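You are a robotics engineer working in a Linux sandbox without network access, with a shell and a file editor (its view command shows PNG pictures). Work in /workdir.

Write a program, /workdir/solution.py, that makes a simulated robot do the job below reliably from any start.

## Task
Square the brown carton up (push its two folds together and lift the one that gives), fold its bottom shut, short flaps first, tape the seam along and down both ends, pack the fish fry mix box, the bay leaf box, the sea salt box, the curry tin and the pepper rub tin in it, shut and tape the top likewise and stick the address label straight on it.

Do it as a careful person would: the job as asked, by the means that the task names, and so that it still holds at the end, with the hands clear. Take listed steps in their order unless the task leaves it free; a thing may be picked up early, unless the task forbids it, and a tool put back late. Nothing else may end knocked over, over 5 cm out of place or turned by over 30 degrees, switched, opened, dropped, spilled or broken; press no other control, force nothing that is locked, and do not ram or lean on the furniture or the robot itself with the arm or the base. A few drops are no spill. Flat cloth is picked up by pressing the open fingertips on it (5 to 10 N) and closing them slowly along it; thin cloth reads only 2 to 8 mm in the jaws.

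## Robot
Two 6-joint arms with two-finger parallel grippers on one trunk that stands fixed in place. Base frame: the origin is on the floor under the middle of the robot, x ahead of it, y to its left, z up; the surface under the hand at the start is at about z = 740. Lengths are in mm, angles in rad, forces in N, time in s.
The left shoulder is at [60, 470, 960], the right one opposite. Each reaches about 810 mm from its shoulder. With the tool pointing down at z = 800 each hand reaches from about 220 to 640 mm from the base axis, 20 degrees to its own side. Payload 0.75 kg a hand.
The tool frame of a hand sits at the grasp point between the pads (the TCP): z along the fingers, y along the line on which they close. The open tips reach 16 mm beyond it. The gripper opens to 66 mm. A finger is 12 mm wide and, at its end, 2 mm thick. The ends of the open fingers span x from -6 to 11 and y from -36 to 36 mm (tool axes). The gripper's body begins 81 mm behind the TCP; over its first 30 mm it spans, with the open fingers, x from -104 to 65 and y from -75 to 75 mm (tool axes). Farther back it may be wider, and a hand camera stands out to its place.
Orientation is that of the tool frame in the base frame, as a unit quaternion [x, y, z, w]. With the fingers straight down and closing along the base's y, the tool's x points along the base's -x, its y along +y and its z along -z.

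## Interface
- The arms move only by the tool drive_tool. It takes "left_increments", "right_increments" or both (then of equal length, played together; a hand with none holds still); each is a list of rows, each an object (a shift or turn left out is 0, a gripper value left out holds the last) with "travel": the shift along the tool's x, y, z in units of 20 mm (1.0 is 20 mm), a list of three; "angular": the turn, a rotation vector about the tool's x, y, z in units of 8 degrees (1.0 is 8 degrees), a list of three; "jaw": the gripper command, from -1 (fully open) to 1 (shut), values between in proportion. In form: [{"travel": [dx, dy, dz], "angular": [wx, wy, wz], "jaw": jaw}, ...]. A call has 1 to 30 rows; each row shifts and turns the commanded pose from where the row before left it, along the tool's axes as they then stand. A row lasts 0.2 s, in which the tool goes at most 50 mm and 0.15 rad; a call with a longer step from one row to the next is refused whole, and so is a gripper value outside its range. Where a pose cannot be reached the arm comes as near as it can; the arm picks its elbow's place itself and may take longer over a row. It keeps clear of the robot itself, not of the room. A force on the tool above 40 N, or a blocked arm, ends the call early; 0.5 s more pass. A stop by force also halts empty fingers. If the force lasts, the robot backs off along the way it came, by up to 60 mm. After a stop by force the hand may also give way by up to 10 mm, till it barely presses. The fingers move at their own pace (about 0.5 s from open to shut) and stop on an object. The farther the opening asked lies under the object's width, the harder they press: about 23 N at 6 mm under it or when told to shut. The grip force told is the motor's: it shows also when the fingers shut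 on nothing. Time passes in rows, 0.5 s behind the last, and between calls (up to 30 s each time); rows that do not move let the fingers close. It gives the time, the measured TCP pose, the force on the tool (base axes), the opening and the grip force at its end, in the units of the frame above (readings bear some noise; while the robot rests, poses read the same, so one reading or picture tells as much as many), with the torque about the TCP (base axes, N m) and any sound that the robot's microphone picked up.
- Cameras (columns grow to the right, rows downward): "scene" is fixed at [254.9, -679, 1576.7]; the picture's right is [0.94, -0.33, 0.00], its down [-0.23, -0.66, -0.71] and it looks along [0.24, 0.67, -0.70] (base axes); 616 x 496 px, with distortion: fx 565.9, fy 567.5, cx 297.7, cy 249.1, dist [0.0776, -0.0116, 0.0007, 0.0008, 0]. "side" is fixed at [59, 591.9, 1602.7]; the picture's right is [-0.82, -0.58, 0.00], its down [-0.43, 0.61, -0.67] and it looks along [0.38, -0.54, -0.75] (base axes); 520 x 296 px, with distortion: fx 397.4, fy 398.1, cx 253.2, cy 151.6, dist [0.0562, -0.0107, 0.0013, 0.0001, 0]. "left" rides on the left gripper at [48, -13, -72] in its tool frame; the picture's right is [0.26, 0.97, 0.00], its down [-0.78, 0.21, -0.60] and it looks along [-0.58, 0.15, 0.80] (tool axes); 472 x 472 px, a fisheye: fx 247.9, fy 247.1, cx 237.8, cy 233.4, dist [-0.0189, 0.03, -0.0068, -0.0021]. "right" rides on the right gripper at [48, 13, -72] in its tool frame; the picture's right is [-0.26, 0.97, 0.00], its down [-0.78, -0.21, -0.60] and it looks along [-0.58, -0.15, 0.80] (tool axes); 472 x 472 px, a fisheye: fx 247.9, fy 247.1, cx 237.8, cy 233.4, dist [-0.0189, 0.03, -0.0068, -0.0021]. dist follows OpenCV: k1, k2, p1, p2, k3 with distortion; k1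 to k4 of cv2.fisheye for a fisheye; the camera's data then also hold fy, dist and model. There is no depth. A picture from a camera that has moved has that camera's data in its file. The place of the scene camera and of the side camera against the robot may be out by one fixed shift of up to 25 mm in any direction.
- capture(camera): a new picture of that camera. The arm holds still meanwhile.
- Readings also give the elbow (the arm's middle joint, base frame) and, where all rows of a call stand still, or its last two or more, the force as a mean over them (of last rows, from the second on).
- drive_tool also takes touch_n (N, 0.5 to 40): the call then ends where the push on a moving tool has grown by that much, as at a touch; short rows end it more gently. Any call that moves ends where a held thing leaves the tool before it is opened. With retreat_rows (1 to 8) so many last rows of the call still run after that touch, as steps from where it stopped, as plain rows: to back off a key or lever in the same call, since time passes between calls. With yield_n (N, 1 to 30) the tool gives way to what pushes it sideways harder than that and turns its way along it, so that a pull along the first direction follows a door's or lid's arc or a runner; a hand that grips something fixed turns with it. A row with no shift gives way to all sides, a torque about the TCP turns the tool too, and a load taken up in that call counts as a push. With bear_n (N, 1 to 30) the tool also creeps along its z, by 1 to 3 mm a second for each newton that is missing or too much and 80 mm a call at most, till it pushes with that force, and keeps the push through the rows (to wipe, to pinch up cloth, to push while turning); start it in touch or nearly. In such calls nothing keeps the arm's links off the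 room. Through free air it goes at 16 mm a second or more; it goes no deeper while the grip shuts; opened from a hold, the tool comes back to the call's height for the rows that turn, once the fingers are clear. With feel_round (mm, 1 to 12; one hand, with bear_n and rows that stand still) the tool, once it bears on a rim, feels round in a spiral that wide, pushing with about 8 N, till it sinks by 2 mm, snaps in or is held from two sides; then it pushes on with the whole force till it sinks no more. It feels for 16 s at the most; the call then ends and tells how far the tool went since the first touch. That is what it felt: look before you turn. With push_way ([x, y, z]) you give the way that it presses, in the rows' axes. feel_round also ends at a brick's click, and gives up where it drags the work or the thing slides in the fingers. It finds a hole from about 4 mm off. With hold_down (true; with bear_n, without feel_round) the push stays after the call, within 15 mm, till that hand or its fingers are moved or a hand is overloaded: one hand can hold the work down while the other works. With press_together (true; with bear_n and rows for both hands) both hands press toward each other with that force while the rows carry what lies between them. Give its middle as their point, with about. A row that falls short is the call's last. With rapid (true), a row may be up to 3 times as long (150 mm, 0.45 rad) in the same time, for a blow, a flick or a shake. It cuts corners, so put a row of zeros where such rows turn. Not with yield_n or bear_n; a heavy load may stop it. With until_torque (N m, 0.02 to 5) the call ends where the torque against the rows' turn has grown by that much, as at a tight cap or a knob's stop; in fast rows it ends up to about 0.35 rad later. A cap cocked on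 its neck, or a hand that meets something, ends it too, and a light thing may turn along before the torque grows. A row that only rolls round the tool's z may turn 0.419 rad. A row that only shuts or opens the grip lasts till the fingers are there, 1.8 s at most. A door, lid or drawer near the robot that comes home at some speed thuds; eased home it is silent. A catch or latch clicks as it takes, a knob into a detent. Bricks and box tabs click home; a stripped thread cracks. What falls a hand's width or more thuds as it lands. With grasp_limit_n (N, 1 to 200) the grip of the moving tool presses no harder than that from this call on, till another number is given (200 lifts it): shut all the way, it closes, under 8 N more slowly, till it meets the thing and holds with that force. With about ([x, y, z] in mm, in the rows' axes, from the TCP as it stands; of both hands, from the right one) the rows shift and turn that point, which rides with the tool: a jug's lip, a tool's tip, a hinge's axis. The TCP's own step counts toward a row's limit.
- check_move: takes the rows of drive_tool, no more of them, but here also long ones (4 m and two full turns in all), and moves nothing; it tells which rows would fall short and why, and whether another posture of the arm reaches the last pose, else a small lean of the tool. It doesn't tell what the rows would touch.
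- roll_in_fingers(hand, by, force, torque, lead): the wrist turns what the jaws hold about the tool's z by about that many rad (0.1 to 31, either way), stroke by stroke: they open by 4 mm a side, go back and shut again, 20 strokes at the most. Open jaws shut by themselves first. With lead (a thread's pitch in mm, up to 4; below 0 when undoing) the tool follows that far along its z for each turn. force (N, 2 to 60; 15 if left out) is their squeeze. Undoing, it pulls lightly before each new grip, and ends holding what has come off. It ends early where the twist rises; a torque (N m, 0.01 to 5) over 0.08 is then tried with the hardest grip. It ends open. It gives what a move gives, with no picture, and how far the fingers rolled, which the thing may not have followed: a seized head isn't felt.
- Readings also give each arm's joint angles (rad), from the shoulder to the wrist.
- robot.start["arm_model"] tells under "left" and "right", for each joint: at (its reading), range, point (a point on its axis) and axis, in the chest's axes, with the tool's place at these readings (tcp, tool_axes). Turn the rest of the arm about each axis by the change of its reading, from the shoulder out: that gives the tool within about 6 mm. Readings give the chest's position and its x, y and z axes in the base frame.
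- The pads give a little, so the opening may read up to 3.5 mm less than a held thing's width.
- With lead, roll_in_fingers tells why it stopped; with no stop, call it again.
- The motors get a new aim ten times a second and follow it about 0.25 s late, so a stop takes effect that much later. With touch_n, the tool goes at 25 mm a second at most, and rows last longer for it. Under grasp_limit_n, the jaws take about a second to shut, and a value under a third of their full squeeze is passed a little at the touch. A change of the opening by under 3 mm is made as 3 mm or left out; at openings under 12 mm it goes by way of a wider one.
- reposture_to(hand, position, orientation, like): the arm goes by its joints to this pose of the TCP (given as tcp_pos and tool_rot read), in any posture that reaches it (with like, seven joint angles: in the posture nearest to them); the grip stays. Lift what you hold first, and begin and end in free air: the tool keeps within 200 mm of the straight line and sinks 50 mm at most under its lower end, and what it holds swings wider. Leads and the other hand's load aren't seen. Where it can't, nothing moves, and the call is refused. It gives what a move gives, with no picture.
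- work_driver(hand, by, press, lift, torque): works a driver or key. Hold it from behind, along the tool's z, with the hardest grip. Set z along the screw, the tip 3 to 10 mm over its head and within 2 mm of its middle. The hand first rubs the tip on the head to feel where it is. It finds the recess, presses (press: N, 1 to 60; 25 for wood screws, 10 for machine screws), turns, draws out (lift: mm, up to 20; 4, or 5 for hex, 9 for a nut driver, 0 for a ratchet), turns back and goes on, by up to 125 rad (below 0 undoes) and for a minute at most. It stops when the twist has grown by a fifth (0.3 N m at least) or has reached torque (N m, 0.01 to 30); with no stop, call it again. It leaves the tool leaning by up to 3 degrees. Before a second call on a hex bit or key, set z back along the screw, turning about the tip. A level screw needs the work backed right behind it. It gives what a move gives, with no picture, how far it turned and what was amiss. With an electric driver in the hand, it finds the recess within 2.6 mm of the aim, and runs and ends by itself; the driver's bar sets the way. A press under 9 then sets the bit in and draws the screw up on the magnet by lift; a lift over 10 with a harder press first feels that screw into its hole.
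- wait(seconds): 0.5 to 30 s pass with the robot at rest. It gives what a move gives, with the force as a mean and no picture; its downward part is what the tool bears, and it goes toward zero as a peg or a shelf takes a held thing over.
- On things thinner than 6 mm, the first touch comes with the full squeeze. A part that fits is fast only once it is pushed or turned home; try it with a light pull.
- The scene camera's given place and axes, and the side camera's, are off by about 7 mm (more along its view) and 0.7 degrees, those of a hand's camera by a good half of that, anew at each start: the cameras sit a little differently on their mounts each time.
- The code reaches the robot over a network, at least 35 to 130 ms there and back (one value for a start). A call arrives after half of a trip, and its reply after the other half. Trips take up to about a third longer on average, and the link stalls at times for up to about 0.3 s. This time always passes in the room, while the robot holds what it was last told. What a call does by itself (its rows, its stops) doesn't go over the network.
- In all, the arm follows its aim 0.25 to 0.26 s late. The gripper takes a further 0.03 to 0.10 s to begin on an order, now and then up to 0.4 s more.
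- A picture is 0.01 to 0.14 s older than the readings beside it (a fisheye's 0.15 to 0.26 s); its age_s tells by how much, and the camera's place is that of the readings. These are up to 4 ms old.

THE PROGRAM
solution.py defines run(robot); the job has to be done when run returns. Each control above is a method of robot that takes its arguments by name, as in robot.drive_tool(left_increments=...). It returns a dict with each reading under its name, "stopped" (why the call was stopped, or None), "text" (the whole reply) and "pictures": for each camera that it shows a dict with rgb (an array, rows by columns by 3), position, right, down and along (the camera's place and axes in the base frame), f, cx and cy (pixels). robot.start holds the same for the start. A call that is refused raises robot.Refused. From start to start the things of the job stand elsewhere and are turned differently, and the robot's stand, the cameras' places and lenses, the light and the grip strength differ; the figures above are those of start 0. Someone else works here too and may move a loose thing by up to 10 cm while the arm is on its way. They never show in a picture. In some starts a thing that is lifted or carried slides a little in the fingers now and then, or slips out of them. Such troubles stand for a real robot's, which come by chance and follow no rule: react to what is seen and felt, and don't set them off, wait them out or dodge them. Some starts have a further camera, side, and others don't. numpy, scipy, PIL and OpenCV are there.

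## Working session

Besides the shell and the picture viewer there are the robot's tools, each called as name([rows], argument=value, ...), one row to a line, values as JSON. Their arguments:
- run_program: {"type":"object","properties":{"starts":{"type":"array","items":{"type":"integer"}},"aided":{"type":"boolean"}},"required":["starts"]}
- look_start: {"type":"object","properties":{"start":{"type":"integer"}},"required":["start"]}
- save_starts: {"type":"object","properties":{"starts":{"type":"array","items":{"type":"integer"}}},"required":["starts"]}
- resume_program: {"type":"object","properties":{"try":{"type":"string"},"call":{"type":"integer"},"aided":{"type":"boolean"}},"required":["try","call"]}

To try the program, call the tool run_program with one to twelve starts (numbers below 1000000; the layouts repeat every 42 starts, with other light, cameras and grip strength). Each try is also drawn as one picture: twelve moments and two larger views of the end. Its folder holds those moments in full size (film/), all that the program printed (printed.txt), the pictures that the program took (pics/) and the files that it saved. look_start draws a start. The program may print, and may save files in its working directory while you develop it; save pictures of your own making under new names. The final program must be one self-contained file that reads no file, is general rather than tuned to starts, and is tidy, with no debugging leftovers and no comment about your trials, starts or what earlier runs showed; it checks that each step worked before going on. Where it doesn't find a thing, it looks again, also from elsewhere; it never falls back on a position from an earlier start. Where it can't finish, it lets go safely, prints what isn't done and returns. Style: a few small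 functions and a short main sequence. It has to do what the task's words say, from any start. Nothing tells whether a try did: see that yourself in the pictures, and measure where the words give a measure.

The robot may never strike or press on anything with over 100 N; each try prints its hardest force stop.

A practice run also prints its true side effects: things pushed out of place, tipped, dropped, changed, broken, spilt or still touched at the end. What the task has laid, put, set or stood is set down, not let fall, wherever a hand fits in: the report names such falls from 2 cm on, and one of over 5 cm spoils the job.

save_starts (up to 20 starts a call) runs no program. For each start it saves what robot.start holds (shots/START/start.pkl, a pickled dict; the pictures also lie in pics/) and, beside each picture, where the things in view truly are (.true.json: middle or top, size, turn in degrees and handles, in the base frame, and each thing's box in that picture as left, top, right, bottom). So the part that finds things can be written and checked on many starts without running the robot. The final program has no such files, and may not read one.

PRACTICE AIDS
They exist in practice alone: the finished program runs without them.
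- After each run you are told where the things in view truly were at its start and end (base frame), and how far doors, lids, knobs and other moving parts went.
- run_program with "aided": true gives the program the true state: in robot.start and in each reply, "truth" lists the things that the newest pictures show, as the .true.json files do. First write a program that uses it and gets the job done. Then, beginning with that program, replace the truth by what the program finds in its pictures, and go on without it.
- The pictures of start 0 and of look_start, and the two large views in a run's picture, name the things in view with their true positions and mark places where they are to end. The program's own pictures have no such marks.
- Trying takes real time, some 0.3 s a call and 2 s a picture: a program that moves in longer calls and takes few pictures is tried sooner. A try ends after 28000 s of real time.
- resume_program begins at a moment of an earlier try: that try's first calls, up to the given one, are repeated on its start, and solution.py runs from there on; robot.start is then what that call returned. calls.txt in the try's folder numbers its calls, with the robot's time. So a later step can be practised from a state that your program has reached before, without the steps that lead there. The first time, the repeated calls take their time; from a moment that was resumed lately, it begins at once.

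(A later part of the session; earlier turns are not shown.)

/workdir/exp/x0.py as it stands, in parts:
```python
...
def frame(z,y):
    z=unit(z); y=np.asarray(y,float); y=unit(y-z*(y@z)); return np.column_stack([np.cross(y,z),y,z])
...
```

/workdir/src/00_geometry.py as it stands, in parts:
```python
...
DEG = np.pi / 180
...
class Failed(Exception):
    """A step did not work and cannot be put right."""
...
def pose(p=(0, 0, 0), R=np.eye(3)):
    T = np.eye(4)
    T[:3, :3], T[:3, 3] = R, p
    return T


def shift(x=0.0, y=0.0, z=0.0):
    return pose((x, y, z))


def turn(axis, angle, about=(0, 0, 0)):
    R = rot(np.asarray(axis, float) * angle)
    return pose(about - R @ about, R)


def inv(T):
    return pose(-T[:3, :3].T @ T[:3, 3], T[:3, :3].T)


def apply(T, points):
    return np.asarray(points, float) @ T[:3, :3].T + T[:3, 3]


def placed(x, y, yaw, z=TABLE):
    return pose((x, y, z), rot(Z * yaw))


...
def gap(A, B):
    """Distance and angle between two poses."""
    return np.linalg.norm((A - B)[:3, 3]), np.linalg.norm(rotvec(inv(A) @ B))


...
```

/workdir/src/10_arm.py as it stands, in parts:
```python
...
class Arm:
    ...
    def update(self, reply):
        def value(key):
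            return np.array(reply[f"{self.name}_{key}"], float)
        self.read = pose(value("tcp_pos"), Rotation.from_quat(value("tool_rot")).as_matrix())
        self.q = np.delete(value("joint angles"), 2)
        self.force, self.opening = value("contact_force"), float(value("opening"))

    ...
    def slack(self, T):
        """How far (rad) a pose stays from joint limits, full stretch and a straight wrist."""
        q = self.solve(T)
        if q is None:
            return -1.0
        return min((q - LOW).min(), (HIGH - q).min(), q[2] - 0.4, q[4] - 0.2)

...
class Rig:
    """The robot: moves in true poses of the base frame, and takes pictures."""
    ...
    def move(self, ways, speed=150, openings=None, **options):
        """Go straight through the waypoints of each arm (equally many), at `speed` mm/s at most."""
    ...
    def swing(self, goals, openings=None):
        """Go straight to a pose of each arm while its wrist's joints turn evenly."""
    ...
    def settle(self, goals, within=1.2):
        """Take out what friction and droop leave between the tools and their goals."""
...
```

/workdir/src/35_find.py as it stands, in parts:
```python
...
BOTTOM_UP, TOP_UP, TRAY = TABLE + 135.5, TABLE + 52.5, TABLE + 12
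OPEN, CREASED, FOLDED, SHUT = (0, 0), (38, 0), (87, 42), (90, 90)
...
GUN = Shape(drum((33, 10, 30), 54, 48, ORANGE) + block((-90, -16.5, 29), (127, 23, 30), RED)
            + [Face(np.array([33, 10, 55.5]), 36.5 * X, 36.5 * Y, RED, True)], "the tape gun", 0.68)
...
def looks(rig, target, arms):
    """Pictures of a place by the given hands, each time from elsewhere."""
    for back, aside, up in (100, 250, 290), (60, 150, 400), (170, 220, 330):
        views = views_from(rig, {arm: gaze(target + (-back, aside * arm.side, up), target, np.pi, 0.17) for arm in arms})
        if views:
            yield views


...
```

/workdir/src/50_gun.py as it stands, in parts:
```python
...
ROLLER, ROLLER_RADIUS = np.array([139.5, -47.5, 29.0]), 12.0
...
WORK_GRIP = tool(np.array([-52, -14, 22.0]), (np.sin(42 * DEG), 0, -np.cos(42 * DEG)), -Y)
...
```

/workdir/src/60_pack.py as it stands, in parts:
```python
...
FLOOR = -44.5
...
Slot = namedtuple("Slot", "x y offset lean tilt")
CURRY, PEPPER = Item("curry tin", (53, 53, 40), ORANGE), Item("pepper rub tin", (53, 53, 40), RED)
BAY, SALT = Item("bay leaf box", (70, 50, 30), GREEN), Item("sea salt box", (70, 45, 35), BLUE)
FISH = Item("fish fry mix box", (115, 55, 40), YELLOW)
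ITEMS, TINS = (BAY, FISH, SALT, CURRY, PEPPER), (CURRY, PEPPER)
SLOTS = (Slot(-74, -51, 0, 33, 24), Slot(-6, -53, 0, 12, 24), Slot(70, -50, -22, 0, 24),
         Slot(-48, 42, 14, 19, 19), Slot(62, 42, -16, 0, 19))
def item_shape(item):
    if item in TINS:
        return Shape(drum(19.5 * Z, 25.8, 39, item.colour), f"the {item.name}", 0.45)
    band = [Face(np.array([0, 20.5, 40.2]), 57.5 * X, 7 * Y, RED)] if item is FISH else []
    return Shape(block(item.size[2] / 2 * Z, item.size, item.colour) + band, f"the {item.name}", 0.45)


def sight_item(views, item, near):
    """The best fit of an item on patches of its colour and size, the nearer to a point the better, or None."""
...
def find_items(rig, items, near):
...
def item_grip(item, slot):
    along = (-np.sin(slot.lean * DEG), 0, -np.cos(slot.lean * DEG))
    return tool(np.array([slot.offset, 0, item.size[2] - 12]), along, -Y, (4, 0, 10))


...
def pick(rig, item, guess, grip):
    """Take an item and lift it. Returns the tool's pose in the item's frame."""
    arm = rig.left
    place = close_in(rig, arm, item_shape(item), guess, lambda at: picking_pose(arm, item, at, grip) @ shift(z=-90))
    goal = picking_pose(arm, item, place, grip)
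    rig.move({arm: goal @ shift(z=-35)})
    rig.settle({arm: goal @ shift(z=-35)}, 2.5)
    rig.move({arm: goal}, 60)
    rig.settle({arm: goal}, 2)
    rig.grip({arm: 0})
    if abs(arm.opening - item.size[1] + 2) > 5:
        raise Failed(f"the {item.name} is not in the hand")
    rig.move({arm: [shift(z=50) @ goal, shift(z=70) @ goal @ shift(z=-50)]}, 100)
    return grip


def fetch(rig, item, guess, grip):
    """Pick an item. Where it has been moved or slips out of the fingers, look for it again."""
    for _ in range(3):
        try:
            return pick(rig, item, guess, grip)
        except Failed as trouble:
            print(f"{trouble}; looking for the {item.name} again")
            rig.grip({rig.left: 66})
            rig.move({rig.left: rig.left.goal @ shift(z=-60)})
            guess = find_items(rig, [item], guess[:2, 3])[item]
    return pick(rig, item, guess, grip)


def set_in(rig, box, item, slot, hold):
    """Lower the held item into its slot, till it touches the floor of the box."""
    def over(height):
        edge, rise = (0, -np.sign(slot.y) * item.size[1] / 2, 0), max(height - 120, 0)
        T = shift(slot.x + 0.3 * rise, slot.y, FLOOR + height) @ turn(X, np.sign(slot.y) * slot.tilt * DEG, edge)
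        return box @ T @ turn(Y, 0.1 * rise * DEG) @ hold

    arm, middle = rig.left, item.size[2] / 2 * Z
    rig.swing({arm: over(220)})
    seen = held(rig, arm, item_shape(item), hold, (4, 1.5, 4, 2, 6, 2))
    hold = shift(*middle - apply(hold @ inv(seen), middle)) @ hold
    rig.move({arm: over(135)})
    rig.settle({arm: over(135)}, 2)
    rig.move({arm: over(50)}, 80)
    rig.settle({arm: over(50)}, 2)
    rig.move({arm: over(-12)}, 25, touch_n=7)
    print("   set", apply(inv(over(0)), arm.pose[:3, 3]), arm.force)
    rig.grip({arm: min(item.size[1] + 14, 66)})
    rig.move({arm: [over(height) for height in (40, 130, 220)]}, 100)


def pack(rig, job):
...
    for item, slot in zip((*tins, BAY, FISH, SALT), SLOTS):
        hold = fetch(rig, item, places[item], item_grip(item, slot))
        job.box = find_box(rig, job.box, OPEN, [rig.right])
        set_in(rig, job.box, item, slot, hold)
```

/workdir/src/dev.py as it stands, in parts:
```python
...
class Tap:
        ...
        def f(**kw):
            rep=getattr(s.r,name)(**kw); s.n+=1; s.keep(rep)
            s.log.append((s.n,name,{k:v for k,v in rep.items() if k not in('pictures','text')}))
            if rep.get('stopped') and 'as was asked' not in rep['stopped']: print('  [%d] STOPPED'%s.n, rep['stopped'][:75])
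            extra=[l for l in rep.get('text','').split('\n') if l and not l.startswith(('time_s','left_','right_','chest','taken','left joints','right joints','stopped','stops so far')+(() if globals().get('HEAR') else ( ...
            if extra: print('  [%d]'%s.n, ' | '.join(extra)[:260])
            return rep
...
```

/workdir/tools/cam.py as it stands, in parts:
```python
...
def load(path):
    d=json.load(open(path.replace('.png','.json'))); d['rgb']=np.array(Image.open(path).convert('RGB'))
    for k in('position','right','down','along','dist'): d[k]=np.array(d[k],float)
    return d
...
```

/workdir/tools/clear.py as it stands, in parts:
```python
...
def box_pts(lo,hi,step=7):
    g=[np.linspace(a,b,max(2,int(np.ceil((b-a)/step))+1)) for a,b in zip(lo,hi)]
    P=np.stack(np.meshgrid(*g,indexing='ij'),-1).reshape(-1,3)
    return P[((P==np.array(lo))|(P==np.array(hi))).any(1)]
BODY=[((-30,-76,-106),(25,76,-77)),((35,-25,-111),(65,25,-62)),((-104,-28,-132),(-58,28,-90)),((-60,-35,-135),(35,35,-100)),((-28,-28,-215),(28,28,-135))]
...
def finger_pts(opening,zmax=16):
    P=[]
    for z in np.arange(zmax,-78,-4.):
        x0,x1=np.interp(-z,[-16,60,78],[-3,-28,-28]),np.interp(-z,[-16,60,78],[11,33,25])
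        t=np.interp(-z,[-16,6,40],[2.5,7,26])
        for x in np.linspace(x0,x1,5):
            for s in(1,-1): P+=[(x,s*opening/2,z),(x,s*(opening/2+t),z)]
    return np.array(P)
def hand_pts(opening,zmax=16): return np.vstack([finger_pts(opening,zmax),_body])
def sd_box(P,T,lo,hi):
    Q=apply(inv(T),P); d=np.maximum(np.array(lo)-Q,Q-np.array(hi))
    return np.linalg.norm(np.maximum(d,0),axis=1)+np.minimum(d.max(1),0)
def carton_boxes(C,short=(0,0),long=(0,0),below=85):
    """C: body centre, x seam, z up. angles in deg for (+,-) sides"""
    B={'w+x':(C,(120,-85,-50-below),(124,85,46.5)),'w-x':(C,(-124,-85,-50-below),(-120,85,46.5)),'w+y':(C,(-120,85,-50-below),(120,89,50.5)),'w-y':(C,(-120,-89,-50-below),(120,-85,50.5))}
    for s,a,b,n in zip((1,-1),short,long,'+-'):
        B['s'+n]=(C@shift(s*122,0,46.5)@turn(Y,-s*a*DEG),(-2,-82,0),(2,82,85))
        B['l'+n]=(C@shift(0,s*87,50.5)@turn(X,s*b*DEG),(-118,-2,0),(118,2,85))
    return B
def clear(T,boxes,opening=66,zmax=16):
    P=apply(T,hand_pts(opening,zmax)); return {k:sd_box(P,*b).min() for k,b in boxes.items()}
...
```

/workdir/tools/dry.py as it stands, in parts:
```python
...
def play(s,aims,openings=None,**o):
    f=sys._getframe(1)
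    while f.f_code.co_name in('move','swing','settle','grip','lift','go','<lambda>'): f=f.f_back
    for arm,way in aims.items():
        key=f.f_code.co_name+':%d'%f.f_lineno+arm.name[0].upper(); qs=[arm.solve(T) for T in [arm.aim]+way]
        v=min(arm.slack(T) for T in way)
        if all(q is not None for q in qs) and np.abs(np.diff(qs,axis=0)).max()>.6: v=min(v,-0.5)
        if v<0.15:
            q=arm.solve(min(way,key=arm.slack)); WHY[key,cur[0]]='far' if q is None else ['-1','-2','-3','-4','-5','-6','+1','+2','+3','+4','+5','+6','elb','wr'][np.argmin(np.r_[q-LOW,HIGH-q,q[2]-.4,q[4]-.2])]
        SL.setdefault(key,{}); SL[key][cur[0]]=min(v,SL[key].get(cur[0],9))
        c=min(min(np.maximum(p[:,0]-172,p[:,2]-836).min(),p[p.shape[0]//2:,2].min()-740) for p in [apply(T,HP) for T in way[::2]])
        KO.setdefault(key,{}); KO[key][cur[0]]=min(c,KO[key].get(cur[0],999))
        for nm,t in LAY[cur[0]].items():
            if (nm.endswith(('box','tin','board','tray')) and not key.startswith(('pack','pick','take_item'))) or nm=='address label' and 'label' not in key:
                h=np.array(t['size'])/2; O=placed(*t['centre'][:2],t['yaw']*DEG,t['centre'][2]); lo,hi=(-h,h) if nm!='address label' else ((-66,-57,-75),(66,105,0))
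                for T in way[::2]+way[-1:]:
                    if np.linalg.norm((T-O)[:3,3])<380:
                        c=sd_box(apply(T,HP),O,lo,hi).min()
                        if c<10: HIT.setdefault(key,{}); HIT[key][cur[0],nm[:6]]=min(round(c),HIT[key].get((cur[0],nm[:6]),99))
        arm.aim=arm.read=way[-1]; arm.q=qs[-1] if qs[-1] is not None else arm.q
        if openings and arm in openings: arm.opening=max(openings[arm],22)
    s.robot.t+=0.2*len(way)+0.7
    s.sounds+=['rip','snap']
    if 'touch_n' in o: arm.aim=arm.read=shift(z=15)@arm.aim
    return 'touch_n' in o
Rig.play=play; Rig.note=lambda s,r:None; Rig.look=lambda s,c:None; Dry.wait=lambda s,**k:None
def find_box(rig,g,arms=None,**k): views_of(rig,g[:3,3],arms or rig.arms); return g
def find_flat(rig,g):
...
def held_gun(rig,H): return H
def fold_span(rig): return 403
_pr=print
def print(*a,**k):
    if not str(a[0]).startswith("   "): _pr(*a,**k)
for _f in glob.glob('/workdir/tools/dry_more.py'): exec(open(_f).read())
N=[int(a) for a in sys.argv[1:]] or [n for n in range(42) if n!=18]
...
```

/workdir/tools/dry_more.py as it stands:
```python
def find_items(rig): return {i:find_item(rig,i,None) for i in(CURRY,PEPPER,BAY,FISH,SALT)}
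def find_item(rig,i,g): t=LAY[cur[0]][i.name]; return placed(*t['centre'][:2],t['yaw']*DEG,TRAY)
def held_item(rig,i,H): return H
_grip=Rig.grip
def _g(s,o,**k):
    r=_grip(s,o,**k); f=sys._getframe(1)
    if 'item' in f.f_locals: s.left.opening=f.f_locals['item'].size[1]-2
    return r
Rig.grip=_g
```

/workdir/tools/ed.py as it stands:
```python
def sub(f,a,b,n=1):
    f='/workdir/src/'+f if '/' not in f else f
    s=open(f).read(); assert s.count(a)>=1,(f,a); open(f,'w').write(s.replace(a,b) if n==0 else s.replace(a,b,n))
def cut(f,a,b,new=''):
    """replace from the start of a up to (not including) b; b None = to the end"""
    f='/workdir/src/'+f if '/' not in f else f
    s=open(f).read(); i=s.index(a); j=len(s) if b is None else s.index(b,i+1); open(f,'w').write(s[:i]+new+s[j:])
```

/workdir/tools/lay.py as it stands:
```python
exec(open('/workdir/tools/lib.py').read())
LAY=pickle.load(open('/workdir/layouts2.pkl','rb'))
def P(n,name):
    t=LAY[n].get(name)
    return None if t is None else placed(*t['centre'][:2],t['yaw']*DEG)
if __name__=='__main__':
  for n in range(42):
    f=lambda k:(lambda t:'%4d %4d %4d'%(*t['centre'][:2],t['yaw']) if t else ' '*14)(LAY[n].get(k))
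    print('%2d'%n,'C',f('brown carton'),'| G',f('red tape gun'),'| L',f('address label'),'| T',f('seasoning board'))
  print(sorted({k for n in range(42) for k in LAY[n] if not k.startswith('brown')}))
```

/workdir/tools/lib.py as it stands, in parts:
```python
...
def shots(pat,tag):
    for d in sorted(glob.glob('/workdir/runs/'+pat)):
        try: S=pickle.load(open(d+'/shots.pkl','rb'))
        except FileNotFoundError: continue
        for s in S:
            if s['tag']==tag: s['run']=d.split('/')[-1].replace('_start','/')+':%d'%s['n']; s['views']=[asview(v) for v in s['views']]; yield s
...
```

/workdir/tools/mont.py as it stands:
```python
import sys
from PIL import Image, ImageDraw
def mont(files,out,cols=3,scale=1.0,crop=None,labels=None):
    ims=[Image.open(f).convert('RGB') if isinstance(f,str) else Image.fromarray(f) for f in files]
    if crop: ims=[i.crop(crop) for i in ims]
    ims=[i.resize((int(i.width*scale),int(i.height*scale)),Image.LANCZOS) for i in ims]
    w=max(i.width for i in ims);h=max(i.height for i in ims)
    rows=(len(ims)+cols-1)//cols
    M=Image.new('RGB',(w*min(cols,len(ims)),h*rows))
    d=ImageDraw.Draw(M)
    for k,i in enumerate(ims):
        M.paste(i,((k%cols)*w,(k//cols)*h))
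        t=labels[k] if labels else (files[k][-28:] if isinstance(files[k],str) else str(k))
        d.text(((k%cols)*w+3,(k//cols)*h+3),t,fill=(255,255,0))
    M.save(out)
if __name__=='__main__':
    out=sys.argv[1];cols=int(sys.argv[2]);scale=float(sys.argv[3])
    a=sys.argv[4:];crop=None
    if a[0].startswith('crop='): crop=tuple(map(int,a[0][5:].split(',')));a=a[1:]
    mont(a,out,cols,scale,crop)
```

```bash
cd /workdir && ls runs/086_start71/pics/*.png | xargs -n1 basename | tr '\n' ' '; cd tools; cat > t_a.py <<'E'
from lib import *
ims=[];L=[]
for tag in('held pepper rub tin','held bay leaf box','held fish fry mix box','box'):
    for s in list(shots('086*',tag))[-1:]: ims.append(s['views'][0].rgb); L.append(s['run'])
F=sorted(glob.glob('/workdir/runs/086_start71/film/*.png'))
ims+=[F[-2],F[-1]]; L+=['a','b']
mont(ims,'/tmp/a.png',3,.85,labels=L)
for n,name,d in pickle.load(open('/workdir/runs/086_start71/log.pkl','rb')):
    if name=='drive_tool' and (230<=n<=241 or 302<=n): print(n,d['left_tcp_pos'],d['left_contact_force'],(d['stopped'] or '')[:50])
E
python3 t_a.py; cat clear.py
```

```text
251_right.png 254_left.png 257_left.png 261_left.png 270_right.png 272_left.png 284_scene.png 287_left.png 296_right.png 298_left.png 307_scene.png 310_left.png 319_right.png 322_left.png 333_scene.png 336_left.png 345_right.png 347_left.png 230 [410.4, -44.4, 999.3] [-6.0, 9.1, -2.1] 
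232 [419.3, -69.7, 917.4] [-6.4, 12.3, -2.1] 
233 [419.2, -72.9, 918.2] [-4.7, 10.3, -0.3] 
234 [426.6, -76.6, 843.4] [-2.2, 5.0, 4.6] 
235 [426.4, -78.8, 843.6] [0.8, 0.7, 8.3] 
236 [426.5, -78.7, 843.5] [2.1, 0.1, 11.8] 
237 [424.4, -78.4, 842.9] [-1.0, 4.5, 14.1] 
238 [423.7, -79.6, 843.3] [1.8, 0.4, 17.8] 
239 [424.7, -81.3, 842.6] [4.3, -7.6, -0.8] stopped in row 3 (left hand): the force on the too
240 [423.5, -80.9, 842.1] [5.1, -7.7, -0.3] 
241 [409.0, -47.8, 994.8] [6.2, -11.6, 0.3] 
302 [331.1, -24.6, 1005.0] [-7.3, 10.1, -4.2] 
304 [341.1, -53.1, 928.3] [-9.4, 14.3, -3.9] 
305 [340.6, -57.3, 927.6] [-3.6, 5.7, -0.6] 
306 [363.2, -58.1, 875.8] [1.0, 7.1, 18.1] 
307 [364.6, -57.0, 875.1] [-2.8, 16.1, 28.7] 
308 [366.3, -58.2, 874.0] [7.9, -9.7, 1.1] stopped in row 1 (left hand): the force on the too
# offline clearance model (exec after lib.py)
def box_pts(lo,hi,step=7):
    g=[np.linspace(a,b,max(2,int(np.ceil((b-a)/step))+1)) for a,b in zip(lo,hi)]
    P=np.stack(np.meshgrid(*g,indexing='ij'),-1).reshape(-1,3)
    return P[((P==np.array(lo))|(P==np.array(hi))).any(1)]
BODY=[((-30,-76,-106),(25,76,-77)),((35,-25,-111),(65,25,-62)),((-104,-28,-132),(-58,28,-90)),((-60,-35,-135),(35,35,-100)),((-28,-28,-215),(28,28,-135))]
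_body=np.vstack([box_pts(a,b,9) for a,b in BODY])
def finger_pts(opening,zmax=16):
    P=[]
    for z in np.arange(zmax,-78,-4.):
        x0,x1=np.interp(-z,[-16,60,78],[-3,-28,-28]),np.interp(-z,[-16,60,78],[11,33,25])
        t=np.interp(-z,[-16,6,40],[2.5,7,26])
        for x in np.linspace(x0,x1,5):
            for s in(1,-1): P+=[(x,s*opening/2,z),(x,s*(opening/2+t),z)]
    return np.array(P)
def hand_pts(opening,zmax=16): return np.vstack([finger_pts(opening,zmax),_body])
def sd_box(P,T,lo,hi):
    Q=apply(inv(T),P); d=np.maximum(np.array(lo)-Q,Q-np.array(hi))
    return np.linalg.norm(np.maximum(d,0),axis=1)+np.minimum(d.max(1),0)
def carton_boxes(C,short=(0,0),long=(0,0),below=85):
    """C: body centre, x seam, z up. angles in deg for (+,-) sides"""
    B={'w+x':(C,(120,-85,-50-below),(124,85,46.5)),'w-x':(C,(-124,-85,-50-below),(-120,85,46.5)),'w+y':(C,(-120,85,-50-below),(120,89,50.5)),'w-y':(C,(-120,-89,-50-below),(120,-85,50.5))}
    for s,a,b,n in zip((1,-1),short,long,'+-'):
        B['s'+n]=(C@shift(s*122,0,46.5)@turn(Y,-s*a*DEG),(-2,-82,0),(2,82,85))
        B['l'+n]=(C@shift(0,s*87,50.5)@turn(X,s*b*DEG),(-118,-2,0),(118,2,85))
    return B
def clear(T,boxes,opening=66,zmax=16):
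    P=apply(T,hand_pts(opening,zmax)); return {k:sd_box(P,*b).min() for k,b in boxes.items()}
def hands_clear(A,B,oa=66,ob=66):
    P=apply(A,hand_pts(oa)); Q=apply(B,hand_pts(ob))
    from scipy.spatial import cKDTree
    return cKDTree(P).query(Q)[0].min()
rig0=Rig(Fake(27)); AL,AR=rig0.arms
```

View /tmp/a.png

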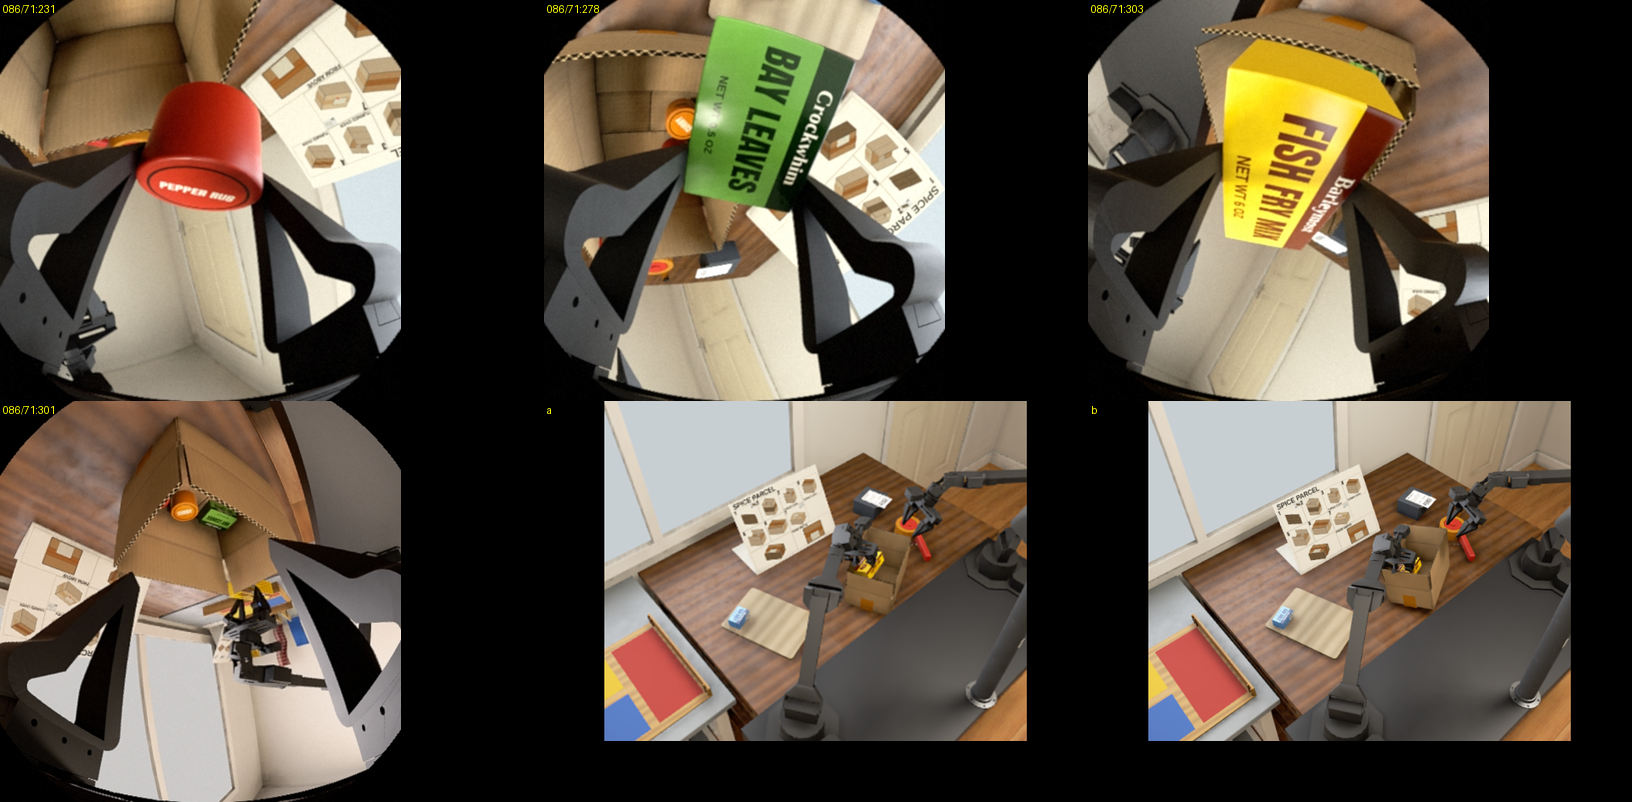

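```bash
cd /workdir/tools; cat > t_e.py <<'E'
exec(open('lib.py').read()); exec(open('clear.py').read())
def arm_of(run,call,name='left'):
    st=pickle.load(open(glob.glob(f'/workdir/runs/{run}/state_*.pkl')[0],'rb')); a=object.__new__(Arm); a.__dict__.update(st['arms'][name])
    a.update([d for n,_,d in pickle.load(open(f'/workdir/runs/{run}/log.pkl','rb')) if n==call][0]); return a
if __name__=='__main__':
  for call,B,item,slot in((233,placed(366,-33,104*DEG,TOP_UP),PEPPER,0),(234,placed(366,-33,104*DEG,TOP_UP),PEPPER,0),(305,placed(359,-36,105*DEG,TOP_UP),FISH,3),(306,placed(359,-36,105*DEG,TOP_UP),FISH,3)):
    a=arm_of('086_start71',call); T=inv(B)@a.pose; print(call,T[:3,3],T[:3,2],T[:3,1],{k:round(v) for k,v in clear(a.pose,carton_boxes(B,below=0),52).items() if v<25})
    for nm,P in(('rail',box_pts(*BODY[0])),('cam',box_pts(*BODY[1])),('block',box_pts(*BODY[2])),('fingers',finger_pts(52))):
        Q=apply(T,P); print('   ',nm,Q.min(0).round(),Q.max(0).round())
    Q=apply(T@inv(item_grip(item,SLOTS[slot])),item_shape(item).points); print('    item',Q.min(0).round(),Q.max(0).round())
E
python3 t_e.py; python3 - <<'E'
import pickle
s=pickle.load(open('/workdir/shots/0/start.pkl','rb')); print(s['arm_model']['left'].keys() if isinstance(s['arm_model']['left'],dict) else s['arm_model']['left'])
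E
```

```text
233 [-62.97 -32.   134.98] [-0.56 -0.33 -0.76] [-0.   -0.91  0.4 ] {'l-': 19}
    rail [-45. -82. 150.] [ 18.  80. 261.]
    cam [  1. -49. 138.] [ 53.  20. 211.]
    block [-98. -14. 222.] [-36.  61. 300.]
    fingers [-75. -73. 106.] [  1.  47. 228.]
    item [-92. -71.  89.] [-39.  -8. 146.]
234 [-69.24 -36.6   59.37] [-0.55 -0.35 -0.76] [ 0.   -0.91  0.42] {'w-y': 15, 'l+': 9, 'l-': 2}
    rail [-52. -84.  74.] [ 10.  76. 187.]
    cam [ -6. -52.  64.] [ 46.  17. 137.]
    block [-107.  -17.  145.] [-45.  59. 223.]
    fingers [-81. -76.  30.] [ -6.  44. 153.]
    item [-97. -76.  14.] [-46. -13.  71.]
305 [-27.43  27.08 139.52] [-0.36  0.3  -0.88] [ 0.   -0.95 -0.32] {'l+': 25}
    rail [-28. -80. 175.] [ 34.  79. 268.]
    cam [ 27. -26. 164.] [ 73.  40. 234.]
    block [-93. -52. 229.] [-35.  19. 300.]
    fingers [-36. -48. 112.] [ 25.  67. 233.]
    item [-100.   -0.   93.] [ 17.  66. 152.]
306 [-34.19   4.44  87.8 ] [-0.38  0.27 -0.88] [ 0.02 -0.95 -0.3 ] {'l-': -2}
    rail [ -34. -101.  124.] [ 31.  59. 215.]
    cam [ 22. -45. 111.] [ 69.  20. 181.]
    block [-96. -72. 180.] [-37.  -1. 250.]
    fingers [-44. -70.  61.] [ 20.  47. 181.]
    item [-108.  -25.   40.] [ 10.  44. 101.]
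dict_keys(['at', 'range', 'point', 'axis', 'slides', 'tcp', 'tool_axes'])
```

```bash
cd /workdir/tools; cat > t_f.py <<'E'
exec(open('lib.py').read()); exec(open('clear.py').read())
B=placed(360,-38,106*DEG,TOP_UP)
def pose_in(item,slot,h):
    edge=(0,-np.sign(slot.y)*item.size[1]/2,0)
    return shift(slot.x,slot.y,FLOOR+h)@turn(X,np.sign(slot.y)*slot.tilt*DEG,edge)@item_grip(item,slot)
def report(SL):
    done={}
    for item,slot in zip((CURRY,PEPPER,BAY,FISH,SALT),SL):
        T=pose_in(item,slot,0); rail=apply(T,box_pts(*BODY[0])); hs=np.arange(0,150,10)
        c={}
        for h in hs:
            for k,v in clear(B@pose_in(item,slot,h),{**carton_boxes(B,below=0),**done},min(item.size[1]+14,66)).items(): c[k]=min(v,c.get(k,99))
        it=apply(T@inv(item_grip(item,slot)),item_shape(item).points)
        print(item.name[:4],slot[:],'rail y',rail[:,1].min().round(),rail[:,1].max().round(),'item',it[:,1].min().round(),it[:,1].max().round(),{k:round(v) for k,v in c.items() if v<22 and k[0] not in 'l'},'slack %.2f'%min(AL.slack(B@pose_in(item,slot,h)) for h in hs))
        h=np.array(item.size)/2; done[item.name[:4]]=(B@shift(slot.x,slot.y,FLOOR+h[2]),-h,h)
report(SLOTS); print()
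report((Slot(-78,-46,0,36,24),Slot(-12,-52,0,14,24),Slot(64,-50,-22,-6,24),Slot(-48,42,14,19,19),Slot(62,41,-22,-6,19)))
E
python3 t_f.py
```

```text
curr (-74, -51, 0, 33, 24) rail y -82.0 79.0 item -72.0 -9.0 {'w+y': 12, 'w-y': 6, 's-': 10} slack 0.27
pepp (-6, -53, 0, 12, 24) rail y -76.0 79.0 item -74.0 -11.0 {'w+y': 14, 'w-y': 10} slack 0.31
bay  (70, -50, -22, 0, 24) rail y -75.0 76.0 item -71.0 -13.0 {'w+x': 11, 'w+y': 11, 'w-y': 11, 's+': 11, 'pepp': 17} slack 0.34
fish (-48, 42, 14, 19, 19) rail y -80.0 79.0 item 1.0 67.0 {'w+y': 11, 'w-y': 15, 's-': 16, 'curr': 10, 'pepp': 4} slack 0.21
sea  (62, 42, -16, 0, 19) rail y -76.0 77.0 item 8.0 62.0 {'w+x': 13, 'w+y': 16, 'w-y': 14, 's+': 13, 'pepp': 9, 'bay ': 14} slack 0.26

curr (-78, -46, 0, 36, 24) rail y -78.0 83.0 item -67.0 -4.0 {'w+y': 7, 'w-y': 10, 's-': 13} slack 0.20
pepp (-12, -52, 0, 14, 24) rail y -75.0 80.0 item -73.0 -10.0 {'w+y': 13, 'w-y': 11} slack 0.31
bay  (64, -50, -22, -6, 24) rail y -76.0 77.0 item -71.0 -13.0 {'w+y': 11, 'w-y': 10, 'pepp': 16} slack 0.22
fish (-48, 42, 14, 19, 19) rail y -80.0 79.0 item 1.0 67.0 {'w+y': 11, 'w-y': 15, 's-': 16, 'curr': 11, 'pepp': 4} slack 0.21
sea  (62, 41, -22, -6, 19) rail y -78.0 77.0 item 7.0 61.0 {'w+y': 16, 'w-y': 13, 'pepp': 6, 'bay ': 13, 'fish': 19} slack -1.00
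```

```bash
cd /workdir; python3 - <<'E'
import pickle
for n,name,d in pickle.load(open('runs/086_start71/log.pkl','rb')):
    if n>=299:
        print(n,name,d.get('time_s'),d.get('left_tcp_pos'),[(t['name'][13:],t.get('centre'),t.get('yaw'),t.get('tilt')) for t in d.get('truth',[]) if t['name'] in('brown carton','brown carton left top flap','brown carton front top flap','brown carton left wall')])
E
ls runs/086_start71/film
```

```text
299 drive_tool 512.9 [401.1, 224.5, 906.4] [('', [437.0, -15.0, 792.0], -74.0, 90), ('left top flap', [318.0, 84.0, 882.0], None, None), ('left wall', [320.0, 79.0, 792.0], None, None), ('front top flap', [437.0, -15.0, 886.0], None, None)]
300 wait 514.0 [401.2, 224.3, 906.7] [('', [437.0, -15.0, 792.0], -74.0, 90), ('left top flap', [318.0, 84.0, 882.0], None, None), ('left wall', [320.0, 79.0, 792.0], None, None), ('front top flap', [437.0, -15.0, 886.0], None, None)]
301 capture None None [('', [437.0, -15.0, 792.0], -74.0, 90), ('left top flap', [318.0, 84.0, 882.0], None, None), ('left wall', [320.0, 79.0, 792.0], None, None), ('front top flap', [437.0, -15.0, 886.0], None, None)]
302 drive_tool 521.1 [331.1, -24.6, 1005.0] [('', [419.0, -104.0, 792.0], -63.0, 90), ('left top flap', [284.0, -31.0, 882.0], None, None), ('front top flap', [418.0, -105.0, 886.0], None, None), ('left wall', [286.0, -35.0, 792.0], None, None)]
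303 capture None None [('', [419.0, -104.0, 792.0], -63.0, 90), ('left top flap', [284.0, -31.0, 882.0], None, None), ('front top flap', [418.0, -105.0, 886.0], None, None), ('left wall', [286.0, -35.0, 792.0], None, None)]
304 drive_tool 523.0 [341.1, -53.1, 928.3] [('', [419.0, -104.0, 792.0], -63.0, 90), ('left top flap', [284.0, -31.0, 882.0], None, None), ('front top flap', [418.0, -105.0, 886.0], None, None), ('left wall', [286.0, -35.0, 792.0], None, None)]
305 drive_tool 523.8 [340.6, -57.3, 927.6] [('', [419.0, -104.0, 792.0], -63.0, 90), ('left top flap', [284.0, -31.0, 882.0], None, None), ('front top flap', [418.0, -105.0, 886.0], None, None), ('left wall', [286.0, -35.0, 792.0], None, None)]
306 drive_tool 525.6 [363.2, -58.1, 875.8] [('', [429.0, -102.0, 791.0], -63.0, 78), ('left top flap', [312.0, -19.0, 896.0], None, None), ('front top flap', [448.0, -92.0, 882.0], None, None), ('left wall', [298.0, -32.0, 808.0], None, None)]
307 drive_tool 526.5 [364.6, -57.0, 875.1] [('', [429.0, -102.0, 791.0], -63.0, 78), ('left top flap', [312.0, -19.0, 896.0], None, None), ('front top flap', [449.0, -92.0, 882.0], None, None), ('left wall', [298.0, -32.0, 809.0], None, None)]
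308 drive_tool 527.6 [366.3, -58.2, 874.0] [('', [429.0, -103.0, 791.0], -63.0, 79), ('left top flap', [311.0, -21.0, 896.0], None, None), ('front top flap', [449.0, -92.0, 882.0], None, None), ('left wall', [297.0, -33.0, 808.0], None, None)]
00_362s.png
01_391s.png
02_412s.png
03_412s.png
04_423s.png
05_447s.png
06_455s.png
07_480s.png
08_496s.png
09_496s.png
10_523s.png
11_528s.png
```

```bash
cd /workdir/tools && python3 - <<'E'
from ed import *
cut('60_pack.py','def fetch',None,'''def fetch(rig, item, guess, grip):
    """Pick an item. Where it has been moved or slips out of the fingers, look for it again."""
    for _ in range(3):
        try:
            return pick(rig, item, guess, grip)
        except Failed as trouble:
            print(f"{trouble}; looking for the {item.name} again")
            rig.grip({rig.left: 66})
            rig.move({rig.left: rig.left.goal @ shift(z=-60)})
            guess = find_items(rig, [item], guess[:2, 3])[item]
    return pick(rig, item, guess, grip)


def over_slot(item, slot, height, inward=0.0):
    """Tool pose in the box frame that holds an item over its slot."""
    side, rise = np.sign(slot.y), max(height - 135, 0)
    T = shift(slot.x + 0.3 * rise, slot.y - side * inward, FLOOR + height)
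    return T @ turn(X, side * slot.tilt * DEG, (0, -side * item.size[1] / 2, 0)) @ turn(Y, 0.1 * rise * DEG) @ item_grip(item, slot)


def lower_in(rig, box, item, slot):
    """Lower the held item to the floor of the box. The gripper's rail enters one end after the other, with a sidestep.
    Returns whether it got there."""
    def down(height, inward=0.0):
        return {arm: box @ shift(-slid[0], 0, -slid[2]) @ over_slot(item, slot, height, inward)}

    arm, grip, middle = rig.left, item_grip(item, slot), item.size[2] / 2 * Z
    slid = apply(grip @ inv(held(rig, arm, item_shape(item), grip, (4, 1.5, 4, 2, 6, 2))), middle) - middle
    mouth = 143 + slid[2] - apply(over_slot(item, slot, 0), (25, -75 * np.sign(slot.y), -77))[2]
    rig.move(down(150, 8))
    rig.settle(down(150, 8), 2.5)
    for height, inward in (mouth + 65, 2), (mouth + 30, 0), (mouth + 3, 10), (mouth - 22, 10):
        rig.move(down(height, inward), 80)
        if (arm.pose - down(height, inward)[arm])[2, 3] > 12:
            return False
    for force in 7, 10:
        rig.move(down(-10), 25, touch_n=force)
        print("   set", apply(inv(box), arm.pose[:3, 3]) - apply(inv(box), down(0)[arm][:3, 3]), arm.force)
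        if (arm.pose - down(0)[arm])[2, 3] < 8:
            break
    return True


def set_in(rig, box, item, slot):
    arm = rig.left
    rig.swing({arm: pose((380, 240, 1020), (box @ over_slot(item, slot, 230))[:3, :3])})
    for _ in range(3):
        seen = find_box(rig, box, OPEN, [rig.right])
        box = seen if gap(seen, box)[0] > 10 else box
        rig.swing({arm: box @ over_slot(item, slot, 230)})
        down = lower_in(rig, box, item, slot)
        if down:
            rig.grip({arm: min(item.size[1] + 12, 66)})
        rig.move({arm: [box @ over_slot(item, slot, height) for height in (100, 150, 230)]}, 100)
        if down:
            return box
    raise Failed(f"the {item.name} does not go into the box")


def pack(rig, job):
    places = find_items(rig, ITEMS, (510, 330))
    tins = sorted(TINS, key=lambda tin: -np.linalg.norm(places[tin][:3, 3] - rig.left.shoulder))
    for item, slot in zip((*tins, BAY, FISH, SALT), SLOTS):
        fetch(rig, item, places[item], item_grip(item, slot))
        job.box = find_box(rig, set_in(rig, job.box, item, slot), OPEN)
''')
sub('60_pack.py','''    """Take an item and lift it. Returns the tool's pose in the item's frame."""''','''    """Take an item and lift it."""''')
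sub('60_pack.py','''100)
    return grip
''','''100)
''')
sub('60_pack.py','Slot(-74, -51, 0, 33, 24), Slot(-6, -53, 0, 12, 24), Slot(70, -50, -22, 0, 24)','Slot(-76, -50, 0, 34, 24), Slot(-10, -54, 0, 13, 24), Slot(66, -51, -22, -4, 24)')
# dry run
cut('/workdir/tools/dry.py','def find_box','def fold_span','''BOX=[None]
def lying(views,shape,g):
    n=shape.name[4:]
    if n=='tape gun' and not hasattr(lying,'seen'): lying.seen=1; return g@placed(*np.random.uniform(-40,40,2),np.random.uniform(-25,25)*DEG,0)
    if n=='address label': return P(cur[0],n)@shift(z=75)
    return g
_find_box=find_box
def find_box(rig,g,fl,arms=None):
    BOX[0]=carton_boxes(g,(fl[0],)*2,(fl[1],)*2,85*(g[2,3]>830)); return _find_box(rig,g,fl,arms)
def find_flat(rig,g):
    next(looks(rig,g[:3,3],rig.arms)); return P(cur[0],'brown carton')@shift(85)
def calibrate(rig,f): return f
def held(rig,arm,shape,H,spread): return H
''')
sub('/workdir/tools/dry.py',"'lift','go','<lambda>')","'lift','go','<lambda>','views_from','looks','find','find_box','close_in')")
sub('/workdir/tools/dry.py',"        arm.aim=arm.read=way[-1]","""        if BOX[0] and sys._getframe(1).f_code.co_name=='swing':
            Q=hand_pts(max(arm.opening,22))[::4]
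            if key.startswith('set_in') and arm.name=='left': Q=np.vstack([Q,apply(inv(item_grip(f.f_locals['item'],f.f_locals['slot'])),item_shape(f.f_locals['item']).points[::4])])
            if key.startswith(('tape_seam','lay_gun')) and arm.name=='right': Q=np.vstack([Q,apply(inv(WORK_GRIP),np.vstack([GUN.points[::9],ROLLER+(0,0,29),ROLLER-(0,0,29)]))])
            c=min(sd_box(apply(T,Q),*b).min() for T in way for b in BOX[0].values())
            if c<12: HIT.setdefault(key,{}); HIT[key][cur[0],'BOX']=min(round(c),HIT[key].get((cur[0],'BOX'),99))
        arm.aim=arm.read=way[-1]""")
sub('/workdir/tools/dry.py',"key.startswith(('pack','pick','take_item'))","key.startswith(('pick',))")
open('dry_more.py','w').write('''def sight_item(views,i,near): t=LAY[cur[0]][i.name]; return placed(*t['centre'][:2],t['yaw']*DEG,TRAY)
_grip=Rig.grip
def _g(s,o,**k):
    r=_grip(s,o,**k); f=sys._getframe(1)
    if f.f_code.co_name=='pick': s.left.opening=f.f_locals['item'].size[1]-2; LAY[cur[0]].pop(f.f_locals['item'].name)
    return r
Rig.grip=_g
''')
E
time python3 dry.py 2>&1 | cut -c1-260 | tail -40
```

```text
time 616
find_flat:52R 1 {4: '0.12 elb'} keep-out 0 {}
grasp_gun:40R 0 {} keep-out 1 {12: -4}
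_g:4R 0 {} keep-out 1 {12: -4}
slide_gun:51R 0 {} keep-out 1 {12: -2}
prefold:50L 41 {0: '0.14 wr', 1: '0.14 wr', 2: '0.14 wr', 3: '0.14 wr'} keep-out 0 {}
pick:76L 1 {28: '0.06 +2'} keep-out 0 {}
_g:4L 1 {28: '0.06 +2'} keep-out 0 {}
pick:81L 1 {28: '0.09 +2'} keep-out 0 {}
near _g:4L {(5, 'pepper'): -3, (10, 'pepper'): -3, (11, 'curry '): -3}
near feel_table:49L {(29, 'season'): 4, (3, 'pepper'): 7, (40, 'season'): 7}
near pick:72L {(24, 'BOX'): -1, (21, 'BOX'): 1, (16, 'BOX'): 6}
near carry_box:26R {(38, 'addres'): 8}
real	1m44.820s
user	3m24.231s
sys	0m0.764s
```

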